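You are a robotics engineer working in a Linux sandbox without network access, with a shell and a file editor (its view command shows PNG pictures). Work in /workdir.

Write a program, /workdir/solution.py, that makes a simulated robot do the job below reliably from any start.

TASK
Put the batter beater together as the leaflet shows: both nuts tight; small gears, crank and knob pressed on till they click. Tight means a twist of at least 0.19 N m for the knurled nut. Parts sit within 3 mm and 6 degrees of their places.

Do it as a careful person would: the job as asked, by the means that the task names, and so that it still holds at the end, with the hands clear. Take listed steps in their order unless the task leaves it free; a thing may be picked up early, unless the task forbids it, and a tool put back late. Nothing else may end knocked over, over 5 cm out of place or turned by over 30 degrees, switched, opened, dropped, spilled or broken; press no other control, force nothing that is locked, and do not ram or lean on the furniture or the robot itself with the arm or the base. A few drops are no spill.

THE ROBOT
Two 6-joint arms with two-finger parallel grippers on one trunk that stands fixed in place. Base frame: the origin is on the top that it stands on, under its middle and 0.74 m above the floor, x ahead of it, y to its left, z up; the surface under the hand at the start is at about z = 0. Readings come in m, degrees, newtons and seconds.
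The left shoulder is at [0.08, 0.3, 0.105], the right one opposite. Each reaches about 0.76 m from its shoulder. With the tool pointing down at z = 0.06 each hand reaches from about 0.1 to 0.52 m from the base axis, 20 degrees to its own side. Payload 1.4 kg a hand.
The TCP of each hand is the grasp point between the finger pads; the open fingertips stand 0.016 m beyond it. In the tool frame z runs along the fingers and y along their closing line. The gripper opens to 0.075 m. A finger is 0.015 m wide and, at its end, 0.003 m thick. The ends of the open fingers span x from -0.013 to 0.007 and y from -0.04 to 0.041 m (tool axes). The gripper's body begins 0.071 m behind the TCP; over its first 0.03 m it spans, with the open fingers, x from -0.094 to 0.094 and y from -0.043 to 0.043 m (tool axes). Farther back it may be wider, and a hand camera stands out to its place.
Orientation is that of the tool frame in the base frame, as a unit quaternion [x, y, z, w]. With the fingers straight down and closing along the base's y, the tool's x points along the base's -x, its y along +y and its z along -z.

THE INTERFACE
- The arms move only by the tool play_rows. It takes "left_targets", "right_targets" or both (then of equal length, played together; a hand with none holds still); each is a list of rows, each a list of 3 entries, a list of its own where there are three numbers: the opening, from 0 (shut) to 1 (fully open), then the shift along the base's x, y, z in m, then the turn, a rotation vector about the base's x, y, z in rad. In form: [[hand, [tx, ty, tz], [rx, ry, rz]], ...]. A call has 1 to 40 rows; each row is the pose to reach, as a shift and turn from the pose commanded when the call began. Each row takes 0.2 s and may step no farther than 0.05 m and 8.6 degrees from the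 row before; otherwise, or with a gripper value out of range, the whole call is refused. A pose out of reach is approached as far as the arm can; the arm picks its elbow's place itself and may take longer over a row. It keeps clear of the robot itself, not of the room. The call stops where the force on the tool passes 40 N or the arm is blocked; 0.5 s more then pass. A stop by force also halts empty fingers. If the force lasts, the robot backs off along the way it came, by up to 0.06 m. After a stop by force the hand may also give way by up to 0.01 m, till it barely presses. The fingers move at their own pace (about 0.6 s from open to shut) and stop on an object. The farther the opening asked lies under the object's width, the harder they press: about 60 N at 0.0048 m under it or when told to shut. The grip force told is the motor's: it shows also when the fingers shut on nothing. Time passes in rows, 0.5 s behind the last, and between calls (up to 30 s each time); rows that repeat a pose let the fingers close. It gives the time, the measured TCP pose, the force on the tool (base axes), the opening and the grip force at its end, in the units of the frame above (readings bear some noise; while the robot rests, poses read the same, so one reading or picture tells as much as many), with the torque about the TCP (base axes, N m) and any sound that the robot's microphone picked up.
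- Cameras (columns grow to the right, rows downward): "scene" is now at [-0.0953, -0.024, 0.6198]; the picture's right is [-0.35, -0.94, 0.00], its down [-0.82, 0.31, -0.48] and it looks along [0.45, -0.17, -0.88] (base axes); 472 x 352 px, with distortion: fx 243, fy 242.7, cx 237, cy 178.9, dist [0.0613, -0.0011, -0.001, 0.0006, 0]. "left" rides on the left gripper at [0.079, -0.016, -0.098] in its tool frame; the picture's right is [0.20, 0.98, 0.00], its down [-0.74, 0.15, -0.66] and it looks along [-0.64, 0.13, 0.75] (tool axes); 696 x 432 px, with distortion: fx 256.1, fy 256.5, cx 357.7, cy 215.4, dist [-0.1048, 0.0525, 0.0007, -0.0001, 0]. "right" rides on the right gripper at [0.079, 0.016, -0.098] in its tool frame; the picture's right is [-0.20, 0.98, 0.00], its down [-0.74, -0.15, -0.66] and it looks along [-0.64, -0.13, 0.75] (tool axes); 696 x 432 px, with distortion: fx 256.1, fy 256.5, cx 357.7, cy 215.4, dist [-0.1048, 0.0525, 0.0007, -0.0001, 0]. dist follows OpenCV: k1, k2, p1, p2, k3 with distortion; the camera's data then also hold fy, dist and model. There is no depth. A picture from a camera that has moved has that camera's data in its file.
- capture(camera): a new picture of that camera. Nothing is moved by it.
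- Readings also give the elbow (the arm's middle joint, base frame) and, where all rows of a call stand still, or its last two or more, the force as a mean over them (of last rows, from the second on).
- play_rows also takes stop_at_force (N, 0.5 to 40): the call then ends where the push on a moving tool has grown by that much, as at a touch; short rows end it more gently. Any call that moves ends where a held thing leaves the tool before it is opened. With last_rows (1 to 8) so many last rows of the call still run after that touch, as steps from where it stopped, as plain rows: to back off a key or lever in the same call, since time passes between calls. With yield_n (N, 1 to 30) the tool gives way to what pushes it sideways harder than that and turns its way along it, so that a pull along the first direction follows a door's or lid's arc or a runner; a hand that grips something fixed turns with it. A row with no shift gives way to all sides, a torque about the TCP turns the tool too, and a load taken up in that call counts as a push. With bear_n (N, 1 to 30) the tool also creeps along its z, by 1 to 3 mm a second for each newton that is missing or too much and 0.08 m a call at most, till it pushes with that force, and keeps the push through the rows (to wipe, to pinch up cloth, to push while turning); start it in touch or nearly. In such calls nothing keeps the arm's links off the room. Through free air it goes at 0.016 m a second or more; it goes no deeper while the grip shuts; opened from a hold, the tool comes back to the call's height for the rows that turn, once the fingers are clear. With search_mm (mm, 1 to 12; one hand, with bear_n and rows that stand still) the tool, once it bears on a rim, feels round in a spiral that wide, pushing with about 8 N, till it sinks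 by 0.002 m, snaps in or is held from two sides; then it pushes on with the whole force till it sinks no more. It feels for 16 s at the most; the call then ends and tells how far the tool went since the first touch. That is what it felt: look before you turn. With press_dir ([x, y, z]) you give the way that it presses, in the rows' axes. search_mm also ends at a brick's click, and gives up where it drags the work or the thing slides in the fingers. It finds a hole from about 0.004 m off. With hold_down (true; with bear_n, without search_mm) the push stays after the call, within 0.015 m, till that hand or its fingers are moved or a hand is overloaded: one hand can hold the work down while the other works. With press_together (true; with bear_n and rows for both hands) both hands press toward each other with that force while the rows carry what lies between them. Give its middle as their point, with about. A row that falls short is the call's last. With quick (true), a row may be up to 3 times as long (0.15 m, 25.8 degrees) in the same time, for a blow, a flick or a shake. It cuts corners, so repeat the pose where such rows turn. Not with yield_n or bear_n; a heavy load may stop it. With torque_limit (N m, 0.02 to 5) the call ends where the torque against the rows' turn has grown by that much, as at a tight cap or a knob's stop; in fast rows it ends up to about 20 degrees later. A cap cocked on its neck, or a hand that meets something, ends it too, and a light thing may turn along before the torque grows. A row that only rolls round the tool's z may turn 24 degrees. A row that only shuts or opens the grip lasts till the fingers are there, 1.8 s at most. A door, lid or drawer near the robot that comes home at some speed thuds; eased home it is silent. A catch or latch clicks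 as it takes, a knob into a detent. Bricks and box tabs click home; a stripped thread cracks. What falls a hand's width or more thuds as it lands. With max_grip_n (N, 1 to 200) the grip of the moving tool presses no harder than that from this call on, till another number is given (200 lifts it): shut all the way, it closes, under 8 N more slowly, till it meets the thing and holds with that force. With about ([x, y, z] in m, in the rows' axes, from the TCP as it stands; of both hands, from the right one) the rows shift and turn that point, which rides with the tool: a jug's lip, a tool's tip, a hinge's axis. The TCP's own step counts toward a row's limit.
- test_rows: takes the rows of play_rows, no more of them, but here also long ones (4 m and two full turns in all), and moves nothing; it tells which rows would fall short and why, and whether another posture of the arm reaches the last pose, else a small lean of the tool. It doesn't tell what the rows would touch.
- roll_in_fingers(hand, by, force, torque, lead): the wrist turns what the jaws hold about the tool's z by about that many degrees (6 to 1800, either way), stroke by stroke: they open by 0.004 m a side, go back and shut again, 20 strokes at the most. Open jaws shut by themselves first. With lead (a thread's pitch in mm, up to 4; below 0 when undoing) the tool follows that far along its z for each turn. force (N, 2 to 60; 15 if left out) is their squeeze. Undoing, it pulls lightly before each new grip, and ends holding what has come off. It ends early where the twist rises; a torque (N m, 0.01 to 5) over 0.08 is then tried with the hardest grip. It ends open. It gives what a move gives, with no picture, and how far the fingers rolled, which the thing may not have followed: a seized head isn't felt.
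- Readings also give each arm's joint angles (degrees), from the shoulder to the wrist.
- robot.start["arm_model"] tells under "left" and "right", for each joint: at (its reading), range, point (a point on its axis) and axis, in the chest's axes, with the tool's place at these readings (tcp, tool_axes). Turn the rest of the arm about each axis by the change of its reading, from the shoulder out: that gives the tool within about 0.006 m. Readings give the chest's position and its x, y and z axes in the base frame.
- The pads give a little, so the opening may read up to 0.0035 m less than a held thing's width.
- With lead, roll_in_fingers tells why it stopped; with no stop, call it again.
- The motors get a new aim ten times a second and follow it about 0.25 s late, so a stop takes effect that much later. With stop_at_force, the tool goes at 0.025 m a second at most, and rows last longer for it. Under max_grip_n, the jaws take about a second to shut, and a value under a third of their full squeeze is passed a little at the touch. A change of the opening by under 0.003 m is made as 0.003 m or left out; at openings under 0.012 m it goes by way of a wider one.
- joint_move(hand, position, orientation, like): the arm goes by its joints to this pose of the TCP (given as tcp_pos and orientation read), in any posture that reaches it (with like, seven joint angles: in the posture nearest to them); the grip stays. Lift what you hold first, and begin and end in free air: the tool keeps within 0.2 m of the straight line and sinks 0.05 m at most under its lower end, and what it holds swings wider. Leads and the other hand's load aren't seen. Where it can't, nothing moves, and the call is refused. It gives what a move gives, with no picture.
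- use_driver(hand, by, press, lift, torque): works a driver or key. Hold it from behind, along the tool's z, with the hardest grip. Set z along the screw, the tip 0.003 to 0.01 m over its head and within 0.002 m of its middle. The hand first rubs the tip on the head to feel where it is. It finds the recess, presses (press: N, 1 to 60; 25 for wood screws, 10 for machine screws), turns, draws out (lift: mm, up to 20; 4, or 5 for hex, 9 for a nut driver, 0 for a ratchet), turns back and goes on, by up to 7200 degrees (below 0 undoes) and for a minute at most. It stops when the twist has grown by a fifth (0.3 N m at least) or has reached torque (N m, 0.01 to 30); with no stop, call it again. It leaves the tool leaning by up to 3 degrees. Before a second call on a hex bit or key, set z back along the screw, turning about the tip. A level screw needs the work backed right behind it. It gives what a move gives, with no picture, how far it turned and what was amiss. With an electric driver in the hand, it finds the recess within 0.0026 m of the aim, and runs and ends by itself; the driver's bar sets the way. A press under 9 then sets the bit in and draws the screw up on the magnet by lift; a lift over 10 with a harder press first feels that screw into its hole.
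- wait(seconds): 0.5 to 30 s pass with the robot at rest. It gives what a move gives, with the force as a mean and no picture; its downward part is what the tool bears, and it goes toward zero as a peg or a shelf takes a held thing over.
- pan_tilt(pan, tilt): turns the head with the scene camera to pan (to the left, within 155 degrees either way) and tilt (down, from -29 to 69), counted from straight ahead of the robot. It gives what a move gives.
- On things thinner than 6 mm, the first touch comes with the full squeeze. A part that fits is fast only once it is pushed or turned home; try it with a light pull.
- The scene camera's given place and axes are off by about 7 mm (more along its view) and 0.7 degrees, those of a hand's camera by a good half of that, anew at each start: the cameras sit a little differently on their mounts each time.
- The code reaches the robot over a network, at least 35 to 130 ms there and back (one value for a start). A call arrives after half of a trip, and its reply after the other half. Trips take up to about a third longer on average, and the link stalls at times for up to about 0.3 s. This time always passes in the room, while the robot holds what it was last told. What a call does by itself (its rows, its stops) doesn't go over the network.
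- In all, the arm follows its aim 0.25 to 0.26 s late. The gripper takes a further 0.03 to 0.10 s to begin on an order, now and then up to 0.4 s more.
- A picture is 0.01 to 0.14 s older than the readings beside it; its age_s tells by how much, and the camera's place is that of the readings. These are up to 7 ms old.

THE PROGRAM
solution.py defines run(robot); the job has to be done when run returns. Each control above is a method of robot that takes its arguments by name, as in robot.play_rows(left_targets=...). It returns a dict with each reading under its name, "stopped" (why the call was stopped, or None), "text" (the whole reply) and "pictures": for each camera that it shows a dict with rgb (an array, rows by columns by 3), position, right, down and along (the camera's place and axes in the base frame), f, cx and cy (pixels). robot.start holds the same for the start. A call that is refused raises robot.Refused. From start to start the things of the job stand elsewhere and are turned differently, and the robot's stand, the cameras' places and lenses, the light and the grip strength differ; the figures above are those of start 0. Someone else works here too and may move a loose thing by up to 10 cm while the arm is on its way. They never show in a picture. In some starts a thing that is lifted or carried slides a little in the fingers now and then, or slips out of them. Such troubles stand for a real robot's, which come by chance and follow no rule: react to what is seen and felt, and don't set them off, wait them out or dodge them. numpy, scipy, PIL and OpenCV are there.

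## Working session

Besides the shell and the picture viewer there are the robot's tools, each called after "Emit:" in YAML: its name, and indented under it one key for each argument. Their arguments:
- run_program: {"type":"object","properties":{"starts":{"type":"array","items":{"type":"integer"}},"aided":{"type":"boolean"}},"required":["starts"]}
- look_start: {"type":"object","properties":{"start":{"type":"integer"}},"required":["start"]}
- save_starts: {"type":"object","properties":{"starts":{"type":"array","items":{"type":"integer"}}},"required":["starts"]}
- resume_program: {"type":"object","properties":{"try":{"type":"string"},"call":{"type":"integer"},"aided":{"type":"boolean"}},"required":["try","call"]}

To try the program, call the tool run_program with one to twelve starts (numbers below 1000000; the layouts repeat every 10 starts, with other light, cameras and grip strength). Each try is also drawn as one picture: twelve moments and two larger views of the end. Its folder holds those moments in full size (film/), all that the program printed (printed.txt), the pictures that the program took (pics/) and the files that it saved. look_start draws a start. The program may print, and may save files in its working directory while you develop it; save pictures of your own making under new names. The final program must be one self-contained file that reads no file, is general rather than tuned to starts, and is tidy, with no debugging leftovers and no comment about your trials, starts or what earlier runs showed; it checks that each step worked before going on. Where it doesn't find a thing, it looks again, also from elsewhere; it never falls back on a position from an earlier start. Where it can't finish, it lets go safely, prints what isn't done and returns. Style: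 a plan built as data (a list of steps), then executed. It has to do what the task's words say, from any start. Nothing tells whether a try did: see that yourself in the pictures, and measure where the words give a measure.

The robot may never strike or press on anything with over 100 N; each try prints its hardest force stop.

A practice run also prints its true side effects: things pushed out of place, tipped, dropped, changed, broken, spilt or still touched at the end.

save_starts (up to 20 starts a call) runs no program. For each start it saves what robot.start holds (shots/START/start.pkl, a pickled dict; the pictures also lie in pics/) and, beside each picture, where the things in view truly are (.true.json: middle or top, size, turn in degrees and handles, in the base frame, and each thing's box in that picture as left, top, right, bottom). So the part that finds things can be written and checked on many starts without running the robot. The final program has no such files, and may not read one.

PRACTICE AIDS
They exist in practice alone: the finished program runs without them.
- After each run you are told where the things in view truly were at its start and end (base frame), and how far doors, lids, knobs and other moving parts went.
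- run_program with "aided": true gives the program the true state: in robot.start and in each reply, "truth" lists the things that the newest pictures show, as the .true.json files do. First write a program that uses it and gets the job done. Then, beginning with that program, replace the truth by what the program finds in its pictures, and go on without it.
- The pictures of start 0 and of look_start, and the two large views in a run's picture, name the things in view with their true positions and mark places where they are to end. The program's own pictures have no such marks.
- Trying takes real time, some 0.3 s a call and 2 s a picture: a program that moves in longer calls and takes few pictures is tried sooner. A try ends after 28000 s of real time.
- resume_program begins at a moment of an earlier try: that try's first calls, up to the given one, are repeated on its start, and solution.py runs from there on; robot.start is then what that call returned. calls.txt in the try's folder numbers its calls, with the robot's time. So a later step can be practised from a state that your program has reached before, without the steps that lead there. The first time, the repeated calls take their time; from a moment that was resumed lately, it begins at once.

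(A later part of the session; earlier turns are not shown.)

View /workdir/v/m58.png

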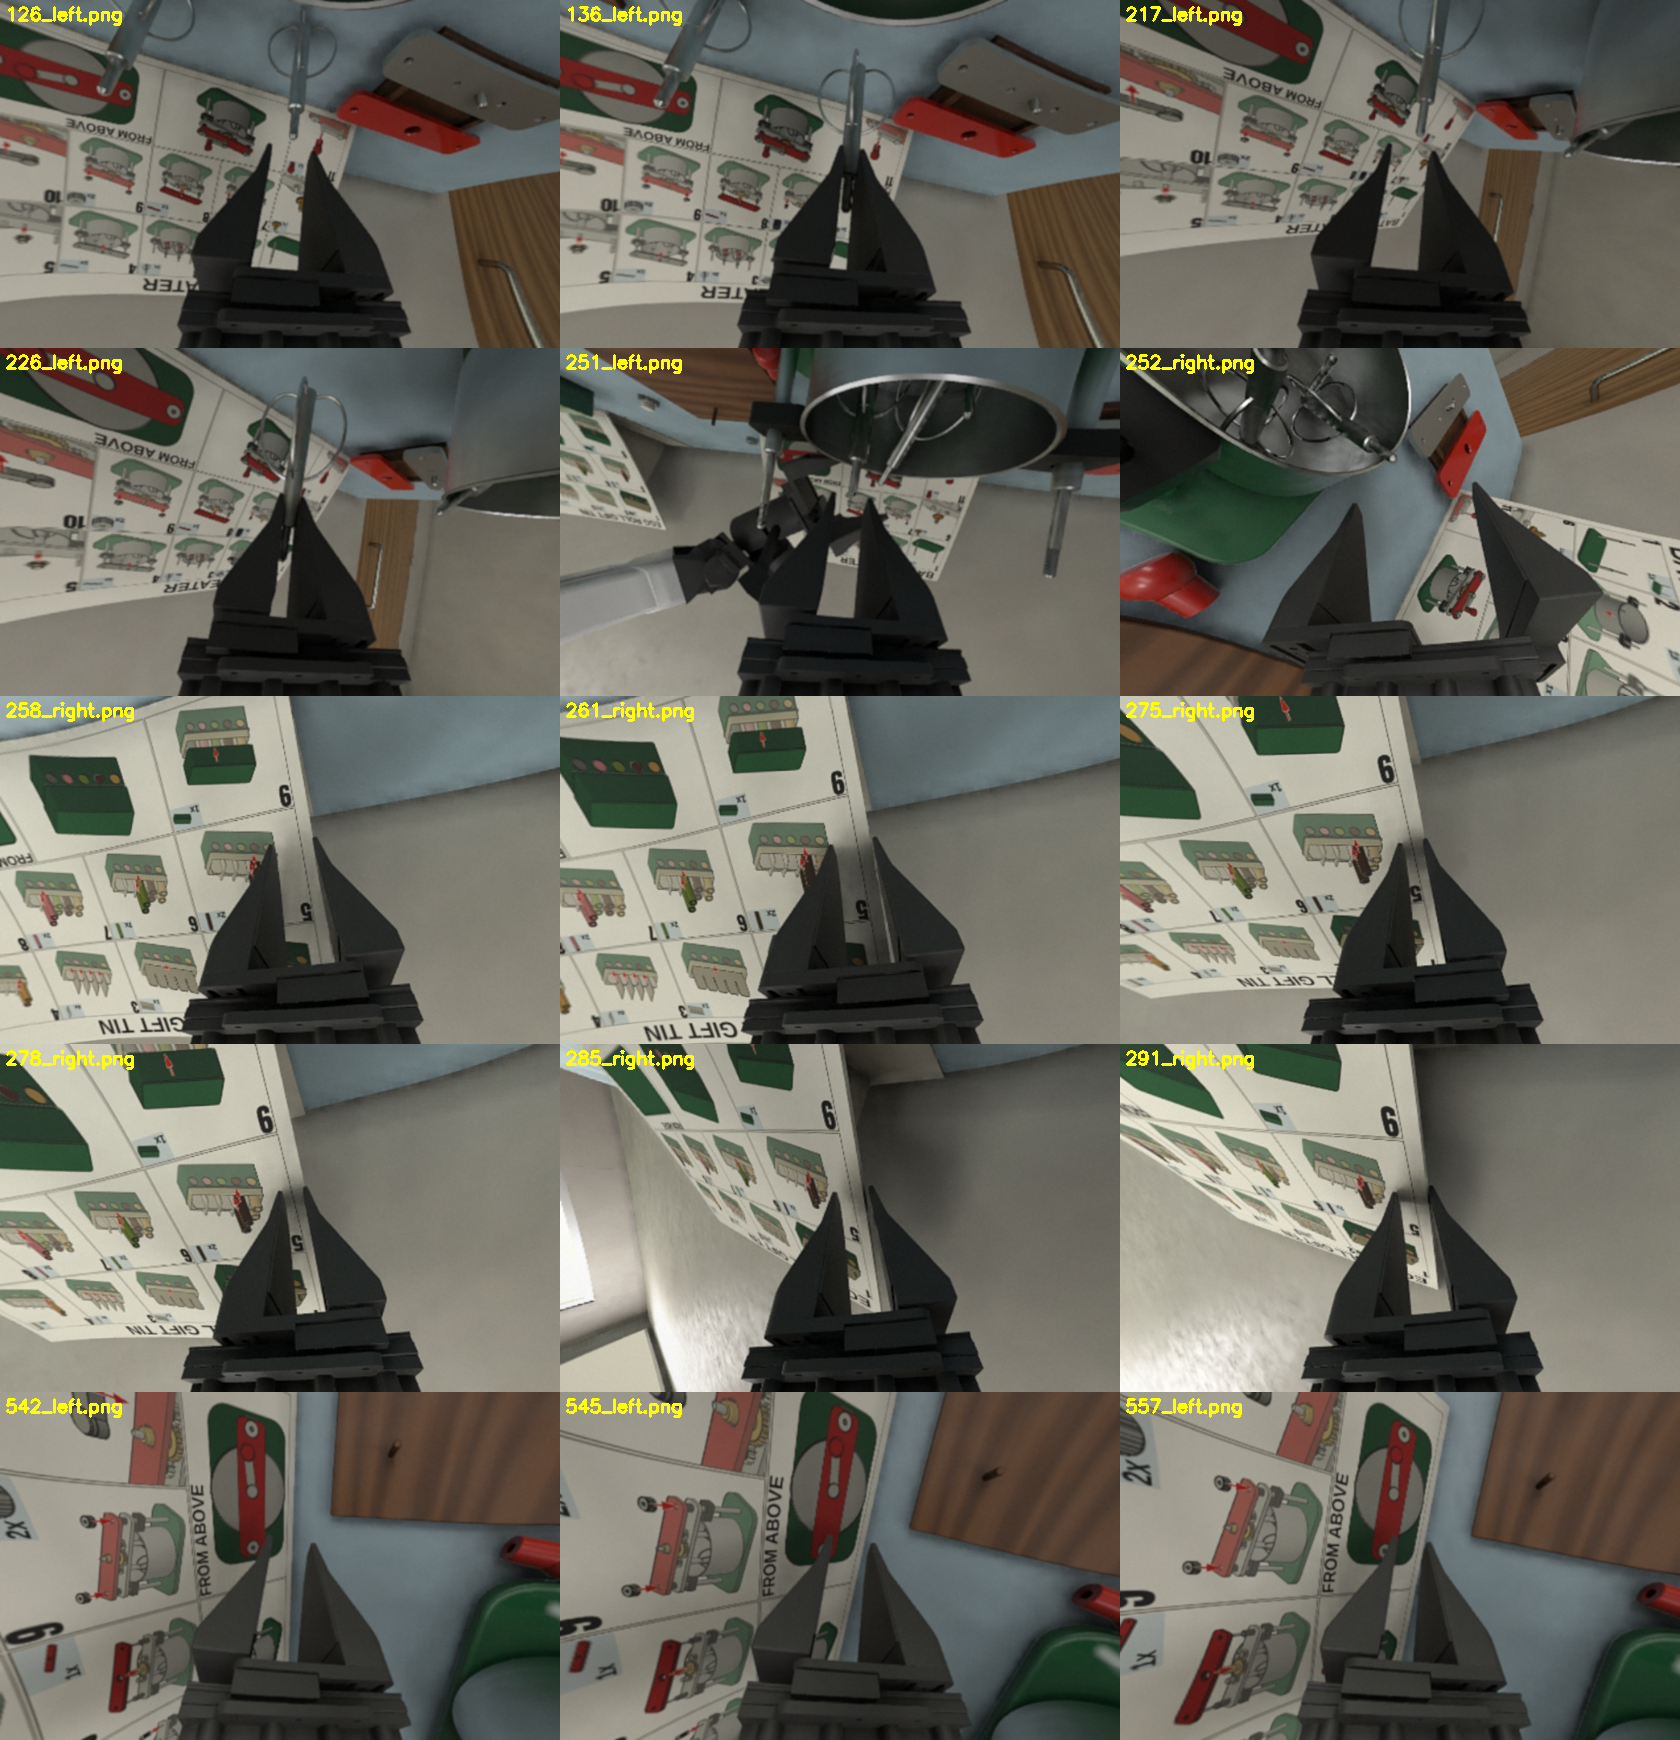

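```bash
cd /workdir; cat src/h_finding.py src/j_looking.py
```

```text
# ---------------------------------------------------------------- finding things on the table

CELL = 2 * MM
TABLE = ((0.04, -0.72), (0.68, 0.64))


def table_grid(region, height, cell):
    grid = np.meshgrid(*(np.arange(low, high, cell) for low, high in zip(*region)), [height], indexing="ij")
    return np.stack(grid, axis=-1)[:, :, 0]


def table_features(picture):
    """For each pixel: its colour against the table's, and how near it is to an edge; nothing where the robot is."""
    logs = np.log(cv2.GaussianBlur(picture.rgb.astype(np.float32), (0, 0), 0.7) + 4)
    colours = np.dstack([logs.mean(axis=2), logs[..., 0] - logs[..., 1], logs[..., 2] - logs[..., 1]])
    softer = np.log(np.exp(logs) + 8)
    slope = np.sqrt(sum(cv2.Scharr(softer, -1, dx, 1 - dx) ** 2 for dx in (0, 1)).sum(axis=2)) / 32
    features = np.dstack([colours, cv2.GaussianBlur(np.clip((slope - 0.02) / 0.06, 0, 1), (0, 0), 1.5)])
    features[picture.covered(picture.blockers, 8)] = np.nan
    pixels = picture.project(table_grid(((0.08, -0.65), (0.6, 0.5)), 0, 0.008).reshape(-1, 3))
    seen = sample(features, pixels[picture.shows(pixels)])[:, :3]
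    seen = seen[(np.abs(seen[:, 1:] - [-0.11, 0.03]) < 0.13).all(axis=1)]
    if len(seen) < 100:
        return np.full_like(features, np.nan)
    table = np.median(seen, axis=0)
    for _ in range(5):
        table = np.average(seen, axis=0, weights=np.exp(-0.5 * np.sum(((seen - table) / [0.4, 0.03, 0.03]) ** 2, axis=1)))
    return features - np.float32([*table, 0])


def likeness(colours, colour):
    """From 0 to 1: how much these colours are like the given one."""
    spread = 0.045 + 0.25 * np.linalg.norm(colour[1:]) + 0.3 * (colour[0] < -1)
    return np.exp(-0.5 * np.sum(((colours[..., :3] - colour) / [0.4, spread, spread]) ** 2, axis=-1))


def presence(features, look):
    """From 0 to 1: how much these features speak for a thing with that look."""
    coloured = 0 if look.colour is None else likeness(features, look.colour)
    metallic = np.exp(-np.maximum(np.abs(features[..., 1:3] - [0.15, -0.12]).max(axis=-1) - 0.25, 0) / 0.15)
    glint = np.maximum(features[..., 3], np.clip((features[..., 0] - 0.1) / 0.2, 0, 1) * (features[..., 1] > 0.04))
    return np.float32(np.maximum(coloured, look.shiny * metallic * glint))


def opened(image, width):
    """An image without its bright patches that are less than so many cells wide."""
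    return cv2.morphologyEx(np.float32(image), cv2.MORPH_OPEN, cv2.getStructuringElement(cv2.MORPH_ELLIPSE, (width, width)))


def bulky(bare):
    """The cells of a view from above that belong to something much larger than a small part."""
    return ndimage.binary_dilation(opened(ndimage.binary_closing(bare < 0.5, iterations=2), 27), iterations=2)


def within(grid, points, distance):
    """The cells of a view from above that are no farther than a distance from one of some points."""
    return cKDTree(points[:, :2]).query(grid[..., :2], distance_upper_bound=distance)[0] < 1


def footprint(points):
    """Filters that average over a patch shaped like these points from above, and over a border round it."""
    reach = int(np.abs(points[:, :2]).max() / CELL) + 9
    patch = np.zeros((2 * reach + 1,) * 2, bool)
    patch[tuple((points[:, :2] / CELL).round().astype(int).T + reach)] = True
    patch = ndimage.binary_closing(patch, np.ones((3, 3)))
    gap = ndimage.distance_transform_edt(~patch)
    border = (gap > 2) & (gap < 8)
    return np.float32(patch / patch.sum()), np.float32(border / border.sum())


class Search:
    """Looks for things in a set of pictures whose poses are known."""

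    def __init__(self, room, pictures):
        self.room, self.pictures, self.top_views = room, pictures, {}
        for picture in pictures:
            if picture.features is None:
                picture.features = table_features(picture)

    def features_at(self, points):
        """What most pictures show at some points of the room."""
        stack = np.full((len(self.pictures),) + points.shape[:-1] + (4,), np.nan, np.float32)
        for layer, picture in zip(stack, self.pictures):
            pixels, sight = picture.project(points), picture.pose[:3, 3] - points
            seen = picture.shows(pixels) & (sight[..., 2] > 0.33 * np.linalg.norm(sight, axis=-1))
            layer[seen] = sample(picture.features, pixels[seen])
        count = np.isfinite(stack).sum(axis=0)
        stack.sort(axis=0)
        return np.nan_to_num(np.take_along_axis(stack, (count * [0.49, 0.49, 0.49, 0.3]).astype(int)[None], 0)[0]) * (count > 1)

    def top_view(self, height):
        if height not in self.top_views:
            strips = np.array_split(table_grid(TABLE, height, CELL), 8)
            self.top_views[height] = np.vstack([self.features_at(strip) for strip in strips])
        return self.top_views[height]

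    def bareness(self, features, points):
        """From 0 to 1: how much features seen at some points look like the bare table or board."""
        table = likeness(features * np.float32([0.5, 1, 1, 1]), np.zeros(3))
        return np.maximum(table, likeness(features, LOOKS["board"].colour) * (self.room.floor(points) > 0))

    def hints(self, kind, perch):
        """Places where the view from above suggests a kind of thing, so high above the floor: some rough poses for each."""
        look, shape = LOOKS[kind], SHAPES[kind]
        grid, view = table_grid(TABLE, look.seen_at + perch, CELL), self.top_view(look.seen_at + perch)
        signs = presence(np.dstack([view[..., :3], opened(view[..., 3], 7)]), look)
        if kind == "pot":
            signs = np.maximum(view[..., 3], likeness(view, np.array(BLACK)))
        bare = self.bareness(view, grid)
        known = np.vstack([thing.cloud for thing in self.room.things if thing.kind != "board" and thing.grip is None] + [(9, 9, 0)])
        under, level = (known[:, 2] < perch + 5 * MM) & (perch > 0), known[:, 2] < look.seen_at + perch + 0.03
        if kind in SMALL:
            signs[bulky(bare) & ~within(grid, known[under], 0.04)] = 0
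        taken = within(grid, known[level & ~under], 5 * MM)
        signs[taken], bare[taken] = 0, 0.7
        against = np.float32((1 if kind == "pot" else 0.5) * signs + (0.4 if kind in SMALL else 0.2) * (1 - bare))
        answers, upper = [], shape.cloud[shape.cloud[:, 2] > look.seen_at - 15 * MM]
        for rest in look.rests:
            count = 48 if kind in LARGE else 1 if shape.is_round and abs(rest[2, 2]) > 0.99 else 24
            poses = turns(2, np.arange(count) * 2 * np.pi / count) @ rest @ shift(-shape.middle)
            strengths = np.empty((count, *signs.shape), np.float32)
            for strength, (patch, border) in zip(strengths, (footprint(carry(pose, upper)) for pose in poses)):
                strength[:] = cv2.filter2D(signs, -1, patch, borderType=cv2.BORDER_CONSTANT) - cv2.filter2D(against, -1, border)
            answers.append((poses, strengths))
        best = np.max([strengths.max(axis=0) for _, strengths in answers], axis=0)
        for _ in range(24 if look.shiny else 5):
            if best.max() < 0.1:
                return
            apart = np.linalg.norm(grid - grid.reshape(-1, 3)[best.argmax()], axis=-1)
            near, guesses = apart < np.clip(0.35 * shape.radius, 0.008, 0.016), []
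            for poses, strengths in answers:
                chosen = np.argsort(-strengths[:, near].max(axis=1))[:1 if kind in LARGE else 3]
                if kind == "small gear":
                    chosen = np.arange(0, len(poses), 2)
                for k in np.union1d(chosen, (chosen + len(poses) // 2) % len(poses)):
                    guesses.append(shift(grid[near][strengths[k, near].argmax()] * [1, 1, 0]) @ poses[k])
            yield guesses
            best[apart < max(0.6 * shape.radius, 0.02)] = 0

    def best_views(self, point, count=8):
        """The pictures that show a point from nearest."""
        clear = [picture for picture in self.pictures if picture.shows(picture.project(point), 10)
                 and not hidden(picture.pose[:3, 3], point[None], picture.blockers)[0]]
        return sorted(clear, key=lambda picture: np.linalg.norm(picture.pose[:3, 3] - point))[:count]

    def trial(self, kind, pose, pictures, spread):
        """A fit of one thing that may move about its middle by the spreads given."""
        fit, middle = Fit(), carry(pose, SHAPES[kind].middle)
        for picture in pictures:
            fit.view(picture, [picture.pose])
        fit.thing(SHAPES[kind], [shift(middle), fit.loose(spread), shift(-middle) @ pose])
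        for thing in self.room.things:
            if thing.kind in ("pot", "stand") and thing.grip is None:
                fit.thing(thing.shape, [thing.pose])
        return fit

    def examine(self, kind, poses, perch):
        """Fits a thing's outline from each of some rough poses, about so high above the floor; gives the best one's merit and pose."""
        look, shape = LOOKS[kind], SHAPES[kind]
        lever = max(shape.radius, 0.02)
        spread = [4 * MM, 4 * MM, 2 * MM, 2 * MM / lever, 2 * MM / lever, 4 * MM / lever]
        if kind in SMALL and np.ptp(self.room.floor(carry(poses[0], shape.cloud))) > 0:
            poses, spread[3:5] = poses[:1] + poses, [4.5 * MM / lever] * 2
        if perch:
            spread[2:5] = [5 * MM] + [min(9 * MM / lever, 12 * DEG)] * 2
        if not self.room.things:
            spread = [4 * MM, 4 * MM, 5 * MM, 1 * DEG, 1 * DEG, 2 * DEG]
        pictures = self.best_views(carry(poses[0], shape.middle) * [1, 1, 0] + (look.seen_at + perch) * Z)
        if len(pictures) < 2:
            return 0.0, poses[0]
        fits = [self.trial(kind, shift((perch + rest) * Z) @ self.room.resting(shape, pose), pictures, spread)
                for pose in poses for rest in look.perches]
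        scores = [fit.seek([0], np.arange(6), self.room.rng, 3000 if perch else 1500 if number < 2 else 600)
                  for number, fit in enumerate(fits)]
        results = []
        for fit in (fits[k] for k in np.union1d(np.argsort(scores)[-3:], 0)):
            fit = self.trial(kind, fit.pose(fit.things[0][1]), pictures, 1.5 * np.array(spread))
            if kind in DETAILS:
                fit.seek_detail(0, DETAILS[kind], np.arange(6), self.room.rng)
            fit.refine([0], (3, 2, 1.5))
            support, mass = fit.support(0)
            results.append((support * mass / (mass + 25), fit.pose(fit.things[0][1])))
        support, pose = max(results, key=lambda result: result[0])
        present = presence(self.features_at(carry(pose, shape.sparse)), look).mean()
        return support / DETAILS.get(kind, look).outline * min(0.5 + present, 1) * (0.8 if perch else 1), pose

    def find(self, kinds, perches=(0,)):
        """Adds the things of these kinds that the room still lacks, the clearest first; they may lie at some heights."""
        found = []
        for kind in filter(self.room.lacks, kinds):
            clear = []
            for poses, perch in ((poses, perch) for perch in perches for poses in self.hints(kind, perch)):
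                merit, pose = self.examine(kind, poses, perch)
                thing = Thing(kind, pose)
                found.append((merit, thing))
                if merit * self.room.credit(thing) > 0.92 and not any(map(thing.overlaps, clear)):
                    clear.append(thing)
                if len(clear) == self.room.lacks(kind):
                    break
        for merit, thing in sorted(found, key=lambda entry: -entry[0] * self.room.credit(entry[1])):
            believed = merit * self.room.credit(thing) ** 0.5 > 0.55
            if believed and self.room.lacks(thing.kind) and not any(map(thing.overlaps, self.room.things)):
                self.room.things.append(thing)

    def clutter(self, landmarks):
        """Points on all that stands on the table besides the things that were found."""
        grid, view = table_grid(TABLE, 12 * MM, CELL), self.top_view(12 * MM)
        taken = (bulky(self.bareness(view, grid)) & (self.room.floor(grid) == 0))[::3, ::3]
        feet, brown = grid[::3, ::3][taken] * [1, 1, 0], likeness(view, LOOKS["board"].colour)[::3, ::3][taken] > 0.4
        apart = cKDTree(np.vstack([thing.cloud[:, :2] for thing in self.room.things])).query(feet[:, :2])[0]
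        sheet = leaflet_plane(landmarks)
        rise = (feet[:, 0] - sheet[0] - sheet[1] * feet[:, 1]) / sheet[2]
        slopes = [feet + height * Z + (height - rise)[:, None] * sheet[2] * X for height in np.arange(0, 0.28, 0.007)]
        leaflets = np.vstack([slope[(rise > 0.05) & (rise < 0.08)] for slope in slopes]
                             + [(feet + rise[:, None] * Z)[(rise > 0) & (apart > 0.045)]])
        columns = feet[(apart > 0.03) & (rise < -0.02), None] + np.arange(0.02, 0.11, 0.01)[:, None] * Z
        free = np.zeros(columns.shape[:2])
        for picture in self.pictures:
            bare = np.maximum(likeness(picture.features * np.float32([0.5, 1, 1, 1]), np.zeros(3)),
                              likeness(picture.features, LOOKS["board"].colour))
            free += sample(opened(bare > 0.5, 5), picture.project(columns)) > 0.5
        return thinned(np.vstack([feet[brown & (rise < 0)] + LEVELS[1] * Z, leaflets, columns[free < 2]]), 6 * MM)


def leaflet_plane(landmarks):
    """The leaning leaflets' face as a, b and c in x = a + b y + c z."""
    high = landmarks[(landmarks[:, 2] > 0.03) & (landmarks[:, 0] > 0.45)]
    if len(high) < 30:
        return np.array([9, 0, 1])
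    terms, weights = np.c_[np.ones(len(high)), high[:, 1:]], np.ones(len(high))
    for spread in np.geomspace(0.03, 0.002, 8):
        plane = np.linalg.lstsq(terms * weights[:, None], high[:, 0] * weights, rcond=None)[0]
        weights = 1 / (1 + ((terms @ plane - high[:, 0]) / spread) ** 2)
    return plane


# ---------------------------------------------------------------- looking closely

SWING = 15 * DEG


class Glance(Fit):
    """Fresh pictures from the hands' cameras, fitted to a few things of which the place is about known."""

    def __init__(self, rig, pictures, focus):
        super().__init__()
        self.rig, self.focus = rig, cKDTree(focus)
        self.tools, self.unknowns, self.frames, self.numbers = {}, {}, {}, {}
        for picture in pictures:
            chain, first = rig.chains[picture.camera], len(self.x)
            errors = [[self.loose(3 * play, joint)] for joint, play in enumerate(PLAY)]
            tool = arm_frame(chain, picture.joints[picture.camera], errors) + [self.loose([0.7 * MM] * 3 + [0.1 * DEG] * 3)]
            self.tools[picture.camera], self.unknowns[picture] = tool, np.arange(first, len(self.x))
            self.view(picture, tool + [chain.mount])

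    def copy(self):
        twin = copy.copy(self)
        for name in ("x", "things", "frames", "unknowns", "numbers"):
            setattr(twin, name, getattr(self, name).copy())
        return twin

    def attention(self, points):
        return 0.15 + 1 / (1 + (self.focus.query(points)[0] / 0.035) ** 2)

    def add(self, thing, frame, about, spread):
        """Adds a thing whose frame may move by some spreads about a pose in it."""
        factor = self.loose(spread)
        self.frames[thing], self.unknowns[thing] = frame + [about, factor, inv(about)], factor[1]
        self.numbers[thing] = self.thing(thing.shape, self.frames[thing])

    def add_built(self, built):
        """Adds the beater as far as it is built, and sets each picture right by it."""
        stand = built[0]
        self.add(stand, [stand.pose], np.eye(4), [1.5 * MM, 1.5 * MM, 0.3 * MM, 0.1 * DEG, 0.1 * DEG, 0.7 * DEG])
        for thing in built[1:]:
            tilt = min(0.6 * MM / thing.shape.radius, 1.2 * DEG)
            self.add_seated(thing, thing.base, thing.seat, [0.4 * MM] * 3 + [tilt] * 3)
        views, rng = self.views, np.random.default_rng(0)
        for view in views:
            self.views, unknowns = [view], self.unknowns[view[0]]
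            for tries, width in ((1500, 1.5), (4500, 4)):
                if self.seek([self.numbers[thing] for thing in built], unknowns, rng, tries, width) > 0.2:
                    break
                self.x[unknowns] = 0
        self.views = views
        self.refine(None, (3,))
        self.swing(built[-1])

    def add_seated(self, thing, base, seat, spread):
        """Adds a thing that sits on the pins of another."""
        swing = 0 if thing.shape.is_round else SWING if thing.kind == "crank" else spread[5]
        self.add(thing, self.frames[base] + [seat], np.eye(4), [*spread[:5], swing])

    def swing(self, thing):
        """Turns a thing that is a seated crank to where it shows best, for it is free to swing."""
        if thing.kind == "crank":
            index, clearness = self.unknowns[thing][-1], {}
            for self.x[index] in self.x[index] + np.arange(-45, 46) * DEG / SWING:
                clearness[self.x[index]] = self.clearness(thing) - 0.1 * abs(self.x[index]) ** 0.5
            self.x[index] = max(clearness, key=clearness.get)

    def add_held(self, arm, doubt):
        """Adds what an arm holds; it can slide and turn mainly between the fingers' faces, and most readily downward."""
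        thing, grasp = arm.load, arm.grasp
        swing = doubt * min(1 * MM / thing.shape.radius + 0.7 * DEG, 1.6 * DEG)
        spreads = np.diag([0.7 * doubt * MM, 0.4 * MM, 0.7 * doubt * MM, swing / 2, swing, swing / 2])
        self.add(thing, self.tools[arm.hand] + [thing.grip], inv(thing.grip) @ shift(grasp.touch),
                 np.c_[spreads, np.r_[2.5 * MM * arm.tool[2, :3] * (X + Z), 0, 0, 0]])

    def add_lying(self, thing, doubt):
        """Adds a thing that lies about where it was seen before."""
        lever = max(thing.shape.radius, 0.015)
        swing = 0 if thing.shape.is_round and abs(thing.pose[2, 2]) > 0.99 else doubt / lever
        spread = [doubt, doubt, 0.5 * MM] + [0.5 * MM / lever] * 2 + [swing]
        self.add(thing, [thing.pose], inv(thing.pose) @ shift(thing.middle), spread)

    def locate(self, thing):
        """Fits everything, this thing with a wider search; tells how clearly it shows, with 1 as usual."""
        number, unknowns = self.numbers[thing], self.unknowns[thing]
        if thing.kind in DETAILS:
            self.seek_detail(number, DETAILS[thing.kind], unknowns, np.random.default_rng(0))
        else:
            self.seek([number], unknowns, np.random.default_rng(0))
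        self.refine(None, (3, 2, 1.5))
        return self.clearness(thing)

    def best(self, thing, trials):
        """Locates a thing in several ways, each a handicap and a function that adds it; gives the best clearness and fit."""
        results = []
        for handicap, add in trials:
            fit = self.copy()
            add(fit)
            results.append((fit.locate(thing) - handicap, fit))
            if results[-1][0] > 1.15:
                break
        return max(results, key=lambda result: result[0])

    def clearness(self, thing):
        number = self.numbers[thing]
        support, mass = self.support(number)
        return support * mass / (mass + 8) / (LOOKS if self.things[number][0] is thing.shape else DETAILS)[thing.kind].outline

    def update(self, things):
        """Hands the fitted poses to some things; the crank may have swung on its shaft."""
        for thing in things:
            thing.pose = self.where(thing)
            if thing.kind == "crank" and thing.base:
                thing.seat = thing.seat @ turns(2, rotation_of(inv(self.where(thing.base) @ thing.seat) @ thing.pose)[2])

    def where(self, thing, arm=None):
        """A thing's pose; with an arm, as that arm has to take it in order to meet the thing."""
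        pose = self.pose(self.frames[thing])
        return pose if arm is None else arm.tool @ inv(self.pose(self.tools[arm.hand])) @ pose
```

```bash
cd /workdir; sleep 20; cat /tmp/o57.txt /tmp/o58.txt; grep -n "class Look" -A48 src/b2_shapes.py; grep -n '"beater"\|"pot"' -A12 src/b2_shapes.py | head -120
```

```text
62:class Look:
63-    """How a kind of thing shows on the table.
64-
65-    outline is the share of its model's edges that a picture shows. colour is its brightness, redness and blueness
66-    against the table's, in logarithms; shiny things show by their edges. rests are the rotation vectors, in degrees,
67-    with which it can lie still, and perches the heights at which it may lie.
68-    """
69-
70-    def __init__(self, count, outline, colour=None, rests=((0, 0, 0),), shiny=False, perches=(0,), seen_at=12):
71-        self.count, self.outline, self.colour, self.shiny = count, outline, colour and np.array(colour), shiny
72-        self.rests = [turn(np.array(rest) * DEG) for rest in rests]
73-        self.perches, self.seen_at = np.array(perches) * MM, seen_at * MM
74-
75-
76-BLACK = (-1.57, 0.05, -0.04)
77-UPRIGHT, OVERTURNED, ON_SIDE = (0, 0, 0), (180, 0, 0), (90, 0, 0)
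78-LOOKS = {
79-    "stand": Look(1, 0.55, (-0.64, -0.41, -0.39)),
80-    "board": Look(1, 0.65, (-0.64, 0.39, -0.29)),
81-    "pot": Look(1, 0.4, shiny=True, seen_at=80),
82-    "cover": Look(1, 0.62, (-0.93, 1.28, -0.19), perches=(0, 17)),
83-    "bridge": Look(1, 0.58, (-0.37, 0.12, -0.11), perches=(0, 17)),
84-    "drive gear": Look(1, 0.37, (-0.94, 0.43, -1.26), (UPRIGHT, (112, 0, 0))),
85-    "knob": Look(1, 0.42, (-0.75, 1.06, -0.13), (UPRIGHT, (82, 0, 0))),
86-    "sleeve": Look(2, 0.48, BLACK, (UPRIGHT, ON_SIDE)),
87-    "small gear": Look(2, 0.54, (0, 0.12, -0.125), (UPRIGHT, OVERTURNED, (117, 0, 0))),
88-    "nut": Look(2, 0.55, (-0.2, 0.1, -0.07), (UPRIGHT, ON_SIDE), shiny=True),
89-    "beater": Look(2, 0.4, None, (UPRIGHT, (103, 0, 0)), shiny=True),
90-    "crank": Look(1, 0.4, (-0.25, 0.08, -0.06), (UPRIGHT, ON_SIDE, (-90, 0, 0)), shiny=True),
91-}
92-LARGE = ("stand", "board", "pot", "cover", "bridge")
93-SMALL = tuple(kind for kind in LOOKS if kind not in LARGE)
24:    "pot": Shape(Round([(67.3, 0), (67.3, 83), (66.9, 84.3)], kind="wall", unseen=(1,)), rod(64, 0, 3, kind="room"),
25-                 *(rod(2.45, 3, 59, 2.5, at=at) for at in SHAFTS),
26-                 *(plate(46, 27.9, 7, 67.7, 81, (side * 84.7, 0)) for side in (1, -1)),
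27-                 *(hole(6.4, 67.7, 81, at) for at in POSTS)),
28:    "beater": Shape(Round([(5.85, 0), (5.85, 90), (4.9, 91), (2.9, 91), (2.9, 111.2), (1.5, 113.7)]),
29-                    Round([(12, 1), (21, 15), (21, 42), (10, 60)], kind="room")),
30-    "bridge": Shape(plate(212, 44, 12.3, 0, 8), rod(3.7, 8, 22.5, 2),
31-                    *(hole(3.15, 0, 8, at) for at in POSTS), *(hole(3, 0, 8, at) for at in SHAFTS)),
32-    "small gear": Shape(rod(7.4, 7, 18.3, 0.6, unseen=(0,)), rod(12, 0, 8, kind="room")),
33-    "drive gear": Shape(Round([(18.8, 0), (18.8, 7.4), (8.9, 7.4), (8.9, 34.3), (7.4, 35.8), (3.95, 35.8), (3.95, 44), (3, 45)],
34-                              unseen=(0,)), rod(22.5, 0, 7.4, kind="room")),
35-    "sleeve": Shape(rod(7.6, 0, 20.8), hole(4.1, 0, 20.8)),
36-    "cover": Shape(plate(212, 50, 12.7, 0, 7.4), hole(9, 0, 7.4), *(hole(3.65, 0, 7.4, at) for at in POSTS)),
37-    "nut": Shape(rod(12.15, 0, 11.7, 0.8), hole(3.1, 0, 11.7)),
38-    "crank": Shape(rod(10.7, 0, 13.3), plate(62, 14, 6, 0, 11.1, (35, 0)), rod(2.9, 11.1, 29.8, 1, at=CRANK_PIN),
39-                   hole(4.3, 0, 9, unseen=(1,))),
40-    "knob": Shape(Round([(9.1, 0), (8.6, 19.6), (11.2, 23), (12.7, 29), (12, 34), (8.1, 37.8), (3, 39)]),
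--
56:    "beater": Detail(0.4, (0, 18, 36, 54, 72), SHAPES["beater"].pieces[0],
57-                     Bows(0.95, [(6, 4.3), (11.3, 2.3), (17.6, 3.6), (22.4, 7.5), (27.1, 18.9), (27.3, 30.1), (22.7, 44.3),
58-                                 (13.3, 56), (6, 59.3)])),
59-}
60-
61-
62-class Look:
63-    """How a kind of thing shows on the table.
64-
65-    outline is the share of its model's edges that a picture shows. colour is its brightness, redness and blueness
66-    against the table's, in logarithms; shiny things show by their edges. rests are the rotation vectors, in degrees,
67-    with which it can lie still, and perches the heights at which it may lie.
68-    """
--
81:    "pot": Look(1, 0.4, shiny=True, seen_at=80),
82-    "cover": Look(1, 0.62, (-0.93, 1.28, -0.19), perches=(0, 17)),
83-    "bridge": Look(1, 0.58, (-0.37, 0.12, -0.11), perches=(0, 17)),
84-    "drive gear": Look(1, 0.37, (-0.94, 0.43, -1.26), (UPRIGHT, (112, 0, 0))),
85-    "knob": Look(1, 0.42, (-0.75, 1.06, -0.13), (UPRIGHT, (82, 0, 0))),
86-    "sleeve": Look(2, 0.48, BLACK, (UPRIGHT, ON_SIDE)),
87-    "small gear": Look(2, 0.54, (0, 0.12, -0.125), (UPRIGHT, OVERTURNED, (117, 0, 0))),
88-    "nut": Look(2, 0.55, (-0.2, 0.1, -0.07), (UPRIGHT, ON_SIDE), shiny=True),
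89:    "beater": Look(2, 0.4, None, (UPRIGHT, (103, 0, 0)), shiny=True),
90-    "crank": Look(1, 0.4, (-0.25, 0.08, -0.06), (UPRIGHT, ON_SIDE, (-90, 0, 0)), shiny=True),
91-}
92:LARGE = ("stand", "board", "pot", "cover", "bridge")
93-SMALL = tuple(kind for kind in LOOKS if kind not in LARGE)
```

```bash
cd /workdir; cat src/d_vision.py
```

```text
# ---------------------------------------------------------------- pictures and fitting

class Picture:
    """One camera's picture with its lens, and what the arms did when it was taken."""

    def __init__(self, camera, data):
        self.camera, self.joints, self.gaps = camera, {}, {}
        self.rgb = np.asarray(data["rgb"], np.uint8)
        self.size = np.array(self.rgb.shape[1::-1])
        self.focal = np.array([data["f"], data.get("fy", data["f"])])
        self.centre = np.array([data["cx"], data["cy"]])
        self.lens = np.array(data.get("dist", np.zeros(5)), float)
        self.pose = shift(data["position"])
        self.pose[:3, :3] = Rotation.from_matrix(np.c_[data["right"], data["down"], data["along"]]).as_matrix()
        self.slopes = self.features = None
        self.blockers = np.zeros((0, FACES, 4))

    def pixels(self, local):
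        """Pixels of points given in the camera's frame; points out of its sight land outside."""
        flat = local[..., :2] / np.maximum(local[..., 2:], 1e-3)
        flat = flat / np.maximum(1, np.linalg.norm(flat, axis=-1, keepdims=True) / 2)
        a, b = flat[..., 0], flat[..., 1]
        k1, k2, p1, p2, k3 = self.lens
        square = a * a + b * b
        scale = 1 + square * (k1 + square * (k2 + square * k3))
        bent = [a * scale + 2 * p1 * a * b + p2 * (square + 2 * a * a),
                b * scale + p1 * (square + 2 * b * b) + 2 * p2 * a * b]
        return np.where(local[..., 2:] > 0.01, np.stack(bent, axis=-1) * self.focal + self.centre, -1e3)

    def project(self, points):
        return self.pixels(carry(inv(self.pose), points))

    def rays(self, pixels):
        """Directions in the camera's frame, with a depth of one."""
        matrix = np.array([[self.focal[0], 0, self.centre[0]], [0, self.focal[1], self.centre[1]], [0, 0, 1]])
        flat = cv2.undistortPointsIter(np.array(pixels, float).reshape(-1, 1, 2), matrix, self.lens, None, None,
                                       (cv2.TERM_CRITERIA_COUNT, 15, 0))[:, 0]
        return np.c_[flat, np.ones(len(flat))]

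    def shows(self, pixels, margin=4):
        return ((pixels > margin) & (pixels < self.size - 1 - margin)).all(axis=-1)

    def covered(self, solids, margin):
        """Which pixels show one of the solids, or lie within a margin of those."""
        grid = np.mgrid[2:self.size[1]:4, 2:self.size[0]:4][::-1].transpose(1, 2, 0)
        mask = [hidden(self.pose[:3, 3], carry(self.pose, self.rays(row)), solids) for row in grid]
        mask = cv2.resize(np.uint8(mask), tuple(self.size), interpolation=cv2.INTER_NEAREST)
        return cv2.dilate(mask, cv2.getStructuringElement(cv2.MORPH_ELLIPSE, (2 * margin + 1,) * 2)) > 0

    def prepare(self):
        """Colour gradients, and a map of edge directions that is alike for faint and strong edges."""
        if self.slopes is None:
            image = cv2.GaussianBlur(self.rgb.astype(np.float32), (0, 0), 0.6)
            image *= 130 / max(np.percentile(image, 70), 1)
            across, down = (cv2.Scharr(image, cv2.CV_32F, dx, 1 - dx) / 32 for dx in (1, 0))
            xx, yy, xy = (cv2.GaussianBlur((a * b).sum(axis=2), (0, 0), 0.6)
                          for a, b in ((across, across), (down, down), (across, down)))
            scale = 0.5 * (xx + yy) + 0.5 * cv2.dilate(xx + yy, np.ones((3, 3), np.uint8)) + 25
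            self.slopes, self.grain = [packed(across), packed(down)], packed(np.dstack([(xx - yy) / scale, 2 * xy / scale]))

    def agreement(self, pixels, normals):
        """From -1 to 1: how well the picture has an edge with that normal at those pixels."""
        self.prepare()
        grain = sample(self.grain, pixels)
        return grain[..., 0] * (normals[:, 0] ** 2 - normals[:, 1] ** 2) + 2 * grain[..., 1] * normals.prod(axis=1)

    def crossings(self, pixels, normals, reach):
        """Offsets in pixels and strengths of the clearest edges along each normal."""
        self.prepare()
        offsets = np.arange(-reach - 0.5, reach + 0.6, 0.5)
        line = pixels[:, None] + offsets[:, None] * normals[:, None]
        tangents = (normals @ [[0, 1], [-1, 0]])[:, None]
        across, down = (sum(sample(slope, line + k * tangents) for k in (-1, 0, 1)) / 3 for slope in self.slopes)
        nx, ny = normals.T[:, :, None, None]
        strength = np.linalg.norm(across * nx + down * ny, axis=2)
        skew = np.linalg.norm(across * ny - down * nx, axis=2)[:, 1:-1]
        before, here, after = strength[:, :-2], strength[:, 1:-1], strength[:, 2:]
        place = offsets[1:-1] + 0.25 * (before - after) / np.minimum(before - 2 * here + after, -1e-6)
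        clear = np.maximum(here ** 2 - 2 * skew ** 2 - 2, 0) / (here ** 2 + 30) * ((here > before) & (here >= after))
        best = np.argsort(-clear * np.exp(-0.5 * (offsets[1:-1] / reach) ** 2), axis=1)[:, :4]
        return np.take_along_axis(place.clip(-99, 99), best, 1), np.take_along_axis(clear, best, 1)


def packed(image):
    """An image in sixty-fourths, which takes half the memory."""
    return np.int16(np.clip(64 * image, -32000, 32000).round())


def sample(image, pixels):
    """Bilinear values of a plain or packed image at an array of pixels."""
    flat = pixels.reshape(-1, 2).astype(np.float32)
    grid = np.vstack([flat, np.zeros((-len(flat) % 1024, 2), np.float32)]).reshape(-1, 1024, 2)
    values = cv2.remap(image, grid, None, cv2.INTER_LINEAR) if len(flat) else image[:0]
    values = np.float32(values) / 64 if image.dtype == np.int16 else values
    return values.reshape((-1,) + image.shape[2:])[:len(flat)].reshape(pixels.shape[:-1] + image.shape[2:])


class Fit:
    """Finds the poses of cameras and things that best explain the edges in some pictures.

    A frame is a list of factors: fixed poses, and small motions that are linear in the unknowns.
    The unknowns are scaled so that each is expected within about one of zero.
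    """

    SPACING = 0.01

    def __init__(self):
        self.x = np.zeros(0)
        self.views, self.things = [], []

    def loose(self, spread, joint=None):
        """A factor that moves by the six spreads (or the columns of a matrix) given, or about a joint's axis."""
        basis = np.asarray(spread, float)
        if joint is not None:
            basis = np.eye(6)[:, [3 + JOINT_AXES[joint]]] * basis
        elif basis.ndim == 1:
            basis = np.diag(basis)[:, basis > 0]
        index = len(self.x) + np.arange(basis.shape[1])
        self.x = np.r_[self.x, np.zeros(len(index))]
        return basis, index

    def motion(self, factor):
        basis, index = factor
        return basis @ self.x[index]

    def evaluate(self, frame):
        """A frame's pose, and its twist in the base frame for each unknown."""
        pose, twists = np.eye(4), np.zeros((6, len(self.x)))
        for factor in frame:
            if isinstance(factor, tuple):
                motion = self.motion(factor)
                pose = pose @ shift(motion[:3])
                twists[:, factor[1]] += adjoint(pose) @ factor[0]
                pose = pose @ turn(motion[3:])
            else:
                pose = pose @ factor
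        return pose, twists

    def pose(self, frame):
        return self.evaluate(frame)[0]

    def view(self, picture, frame):
        """Adds a picture with its camera's frame."""
        self.views.append((picture, frame))

    def thing(self, shape, frame, trust=1.0, only=None):
        """Adds a thing, seen by all pictures or only by some, and returns its number."""
        self.things.append((shape, frame, trust, only))
        return len(self.things) - 1

    def attention(self, points):
        """How much edges at these points of the room count."""
        return 1.0

    def trace(self, wanted):
        """For each picture and wanted thing: the visible edge points and how the unknowns move them."""
        placed = [self.evaluate(frame) for _, frame, _, _ in self.things]
        for picture, frame in self.views:
            camera, camera_twists = self.evaluate(frame)
            picture.pose, eye, back = camera, camera[:3, 3], inv(camera)
            present = [k for k, thing in enumerate(self.things) if thing[3] is None or picture in thing[3]]
            bulky = [k for k in present if isinstance(self.things[k][0], Shape)]
            sight = {k: carry(placed[k][0], self.things[k][0].middle) - eye for k in bulky}
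            width = {k: np.arcsin(min(1, self.things[k][0].radius / np.linalg.norm(sight[k]))) for k in bulky}
            for number in (k for k in wanted if k in present):
                (shape, _, trust, _), (pose, twists) = self.things[number], placed[number]
                if number in bulky and angle_between(sight[number], camera[:3, 2]) > 65 * DEG + width[number]:
                    continue
                rows = shape.edges(carry(inv(pose), eye), self.SPACING)
                points = carry(pose, rows[:, :3])
                keep = picture.shows(picture.pixels(carry(back, points)))
                if number in bulky:
                    solids = [moved_solids(self.things[k][0].solids, placed[k][0]) for k in bulky
                              if angle_between(sight[k], sight[number]) < width[k] + width[number]]
                    keep[keep] = ~hidden(eye, points[keep], np.concatenate([picture.blockers] + solids))
                if keep.sum() < 3:
                    continue
                rows, points = rows[keep], points[keep]
                pixels = picture.pixels(carry(back, points))
                lens = (picture.pixels(carry(back, points + 1e-5 * np.eye(3)[:, None])) - pixels).transpose(1, 2, 0) / 1e-5
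                along = np.einsum("nij,nj->ni", lens, rows[:, 3:6] @ pose[:3, :3].T)
                density = np.linalg.norm(along, axis=1) / np.linalg.norm(lens[:, 0], axis=1)
                yield dict(picture=picture, thing=number, pixels=pixels, rows=rows,
                           normals=unit(along) @ [[0, 1], [-1, 0]],
                           weights=trust * rows[:, 6] * np.minimum(density, 1) * self.attention(points),
                           lens=np.concatenate([lens, np.cross(points[:, None], lens)], axis=2),
                           twists=twists - camera_twists)

    def seek(self, numbers, index, rng, tries=1500, width=1.3):
        """Moves some unknowns to where these things' outlines agree best with the pictures; tells how well."""
        traces = list(self.trace(numbers))
        total = sum(len(trace["pixels"]) for trace in traces)
        parts = []
        for trace in traces:
            some = slice(None, None, 1 + total // 500)
            parts.append((trace, some, trace["lens"][some] @ trace["twists"][:, index]))
        if not parts:
            return 0.0
        mass = sum(trace["weights"][some].sum() for trace, some, _ in parts)
        guesses = np.vstack([np.zeros(len(index)), width * rng.standard_normal((tries, len(index))) - self.x[index]])
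        for scatter in (0.3, 0.15, 0.07, 0.03, 0):
            score = -0.007 * np.sum(((guesses + self.x[index]) / width) ** 2, axis=1)
            for trace, some, moves in parts:
                pixels = trace["pixels"][some] + np.tensordot(guesses, moves, (1, 2))
                score += trace["picture"].agreement(pixels, trace["normals"][some]) @ trace["weights"][some] / mass
            best = guesses[np.argsort(-score)[:tries // 75]]
            guesses = np.vstack([best, best.repeat(14, axis=0) + scatter * rng.standard_normal((14 * len(best), len(index)))])
        self.x[index] += best[0]
        return score.max()

    def seek_detail(self, number, detail, index, rng):
        """Gives a round thing its detailed shape, and seeks it in each of the turns that it may have."""
        frame, spin, results = self.things[number][1], self.loose(np.eye(6)[5] * 9 * DEG), []
        start = self.x
        for turned in detail.spins:
            self.x, self.things[number] = start.copy(), (detail.shape, frame + [turned, spin], 1.0, None)
            results.append((self.seek([number], np.r_[index, spin[1]], rng), self.x, self.things[number]))
        score, self.x, self.things[number] = max(results, key=lambda result: result[0])
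        return score

    def refine(self, numbers=None, reaches=(3, 1.5), extra=None):
        """Draws the outlines onto the nearest edges; extra gives further information and its pull."""
        numbers = range(len(self.things)) if numbers is None else numbers
        for reach in reaches:
            prior, pull = np.eye(len(self.x)), -self.x
            if extra:
                more = extra(self)
                prior, pull = prior + more[0], pull + more[1]
            groups = []
            for trace in self.trace(numbers):
                used = np.flatnonzero(np.abs(trace["twists"]).sum(axis=0) > 1e-12)
                moves = np.einsum("ni,nij->nj", trace["normals"], trace["lens"])
                groups.append((used, trace["twists"][:, used], moves, trace["weights"],
                               *trace["picture"].crossings(trace["pixels"], trace["normals"], reach + 1)))
            step = np.zeros(len(self.x))
            for blur in np.geomspace(0.7 * reach, max(0.55, 0.3 * reach), 5):
                information, gradient = prior.copy(), pull.copy()
                for used, twists, moves, weights, places, strengths in groups:
                    likely = strengths * np.exp(-0.5 * ((places - (moves @ (twists @ step[used]))[:, None]) / blur) ** 2)
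                    likely *= (weights / (likely.sum(axis=1) + 0.15) / (blur ** 2 + 0.5))[:, None]
                    information[np.ix_(used, used)] += twists.T @ (moves.T * likely.sum(axis=1)) @ moves @ twists
                    gradient[used] += twists.T @ (moves.T @ (likely * places).sum(axis=1))
                step = np.linalg.solve(information, gradient)
            self.x += step

    def support(self, number):
        """How well a thing's outline is borne out (0 to 1), and how much of it is in sight."""
        total = mass = 0.0
        for trace in self.trace([number]):
            places, strengths = trace["picture"].crossings(trace["pixels"], trace["normals"], 1.5)
            total += (strengths * np.exp(-0.5 * (places / 0.9) ** 2)).max(axis=1) @ trace["weights"]
            mass += trace["weights"].sum()
        return total / max(mass, 1e-9), mass
```

```bash
cd /workdir; for i in $(seq 60); do pgrep -f wr.py >/dev/null || break; sleep 3; done; cat /tmp/o57.txt /tmp/o58.txt; cat src/b2_shapes.py | sed -n 1,60p
```

```text
stand [330.8 114.4  84. ]
cover [525.5 333.8  20.6]
bridge [449.3 337.5  28.2]
board [ 369.4 -133.9   17.8]
pot [300.  447.6  42.1]
small gear [221.6  15.3   9. ]
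small gear [ 403.1 -290.6    9.1]
knob [ 286.5 -241.5   16.8]
crank [146.3 121.5   8.6]
drive gear [148.6  36.3  22.6]
nut [ 118.9 -121.6    5.9]
sleeve [ 169.1 -247.5   10.5]
beater [ 296.4 -158.    64.8]
nut [445.8 198.3   5.8]
sleeve [ 461.5 -234.4   18.4]
beater [457.6 -49.4  64.9]
lacks []
stand [329.8 227.2  84. ]
cover [528.6 434.4  20.6]
board [374.4 -33.6  17.8]
bridge [452.7 437.8  28.2]
pot [239.9 484.8  41. ]
small gear [ 290.5 -212.9    9. ]
nut [302.2 -10.6  13.8]
small gear [ 469.1 -198.5    9.1]
knob [366.3  92.7  12.1]
crank [ 181.9 -184.2    8.9]
drive gear [153.5  26.6  22.5]
sleeve [226.1 249.9  10.5]
beater [469.8 256.9  56.8]
beater [467.7 147.   56.8]
nut [ 614.4 -104.     5.9]
sleeve [220.  312.7  10.4]
lacks []


def rod(radius, low, high, tip=0.0, **how):
    """A cylinder, with a chamfer of the given height at its top."""
    top = [(radius, high - tip), (radius - min(tip, 1.4), high)] if tip else [(radius, high)]
    return Round([(radius, low)] + top, **how)


def hole(radius, low, high, at=(0, 0), unseen=()):
    return Round([(radius, low), (radius, high)], at, kind="hole", unseen=unseen)


def plate(length, width, corner, low, high, at=(0, 0), **how):
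    return rod(corner, low, high, at=at, half=(length / 2 - corner, width / 2 - corner), **how)


POSTS = ((92.2, 0), (-92.2, 0))
SHAFTS = ((32.5, 0), (-32.5, 0))
CRANK_PIN = (58, 0)
SHAPES = {
    "stand": Shape(plate(229.7, 134.4, 30, 3, 14.5),
                   *(Round([(5.8, 14.5), (5.8, 110.7), (4.8, 111.7), (2.85, 111.7), (2.85, 162.3), (1.6, 164.3)], at)
                     for at in POSTS)),
    "pot": Shape(Round([(67.3, 0), (67.3, 83), (66.9, 84.3)], kind="wall", unseen=(1,)), rod(64, 0, 3, kind="room"),
                 *(rod(2.45, 3, 59, 2.5, at=at) for at in SHAFTS),
                 *(plate(46, 27.9, 7, 67.7, 81, (side * 84.7, 0)) for side in (1, -1)),
                 *(hole(6.4, 67.7, 81, at) for at in POSTS)),
    "beater": Shape(Round([(5.85, 0), (5.85, 90), (4.9, 91), (2.9, 91), (2.9, 111.2), (1.5, 113.7)]),
                    Round([(12, 1), (21, 15), (21, 42), (10, 60)], kind="room")),
    "bridge": Shape(plate(212, 44, 12.3, 0, 8), rod(3.7, 8, 22.5, 2),
                    *(hole(3.15, 0, 8, at) for at in POSTS), *(hole(3, 0, 8, at) for at in SHAFTS)),
    "small gear": Shape(rod(7.4, 7, 18.3, 0.6, unseen=(0,)), rod(12, 0, 8, kind="room")),
    "drive gear": Shape(Round([(18.8, 0), (18.8, 7.4), (8.9, 7.4), (8.9, 34.3), (7.4, 35.8), (3.95, 35.8), (3.95, 44), (3, 45)],
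                              unseen=(0,)), rod(22.5, 0, 7.4, kind="room")),
    "sleeve": Shape(rod(7.6, 0, 20.8), hole(4.1, 0, 20.8)),
    "cover": Shape(plate(212, 50, 12.7, 0, 7.4), hole(9, 0, 7.4), *(hole(3.65, 0, 7.4, at) for at in POSTS)),
    "nut": Shape(rod(12.15, 0, 11.7, 0.8), hole(3.1, 0, 11.7)),
    "crank": Shape(rod(10.7, 0, 13.3), plate(62, 14, 6, 0, 11.1, (35, 0)), rod(2.9, 11.1, 29.8, 1, at=CRANK_PIN),
                   hole(4.3, 0, 9, unseen=(1,))),
    "knob": Shape(Round([(9.1, 0), (8.6, 19.6), (11.2, 23), (12.7, 29), (12, 34), (8.1, 37.8), (3, 39)]),
                  hole(3.5, 0, 18, unseen=(1,))),
    "board": Shape(plate(279.6, 210, 1, 0, 7.9), *(rod(2.3, 7.9, 36, at=(96, y)) for y in (-30, 55))),
}


class Detail:
    """A round thing's shape as it shows from close by, the share of those edges that a picture shows, and the turns to try."""

    def __init__(self, outline, spins, *pieces):
        self.shape, self.outline, self.spins = Shape(*pieces), outline, turns(2, np.array(spins) * DEG)


DETAILS = {
    "small gear": Detail(0.37, (0,), Round([(8.4, 0), (8.4, 8.4), (7.3, 8.4), (7.3, 17.4), (6.7, 18)], unseen=(2,)),
                         Teeth(12, [(8.4, 0), (12.1, 0.4), (12.1, 6.7), (8.4, 8.4)])),
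    "beater": Detail(0.4, (0, 18, 36, 54, 72), SHAPES["beater"].pieces[0],
                     Bows(0.95, [(6, 4.3), (11.3, 2.3), (17.6, 3.6), (22.4, 7.5), (27.1, 18.9), (27.3, 30.1), (22.7, 44.3),
                                 (13.3, 56), (6, 59.3)])),
}
```

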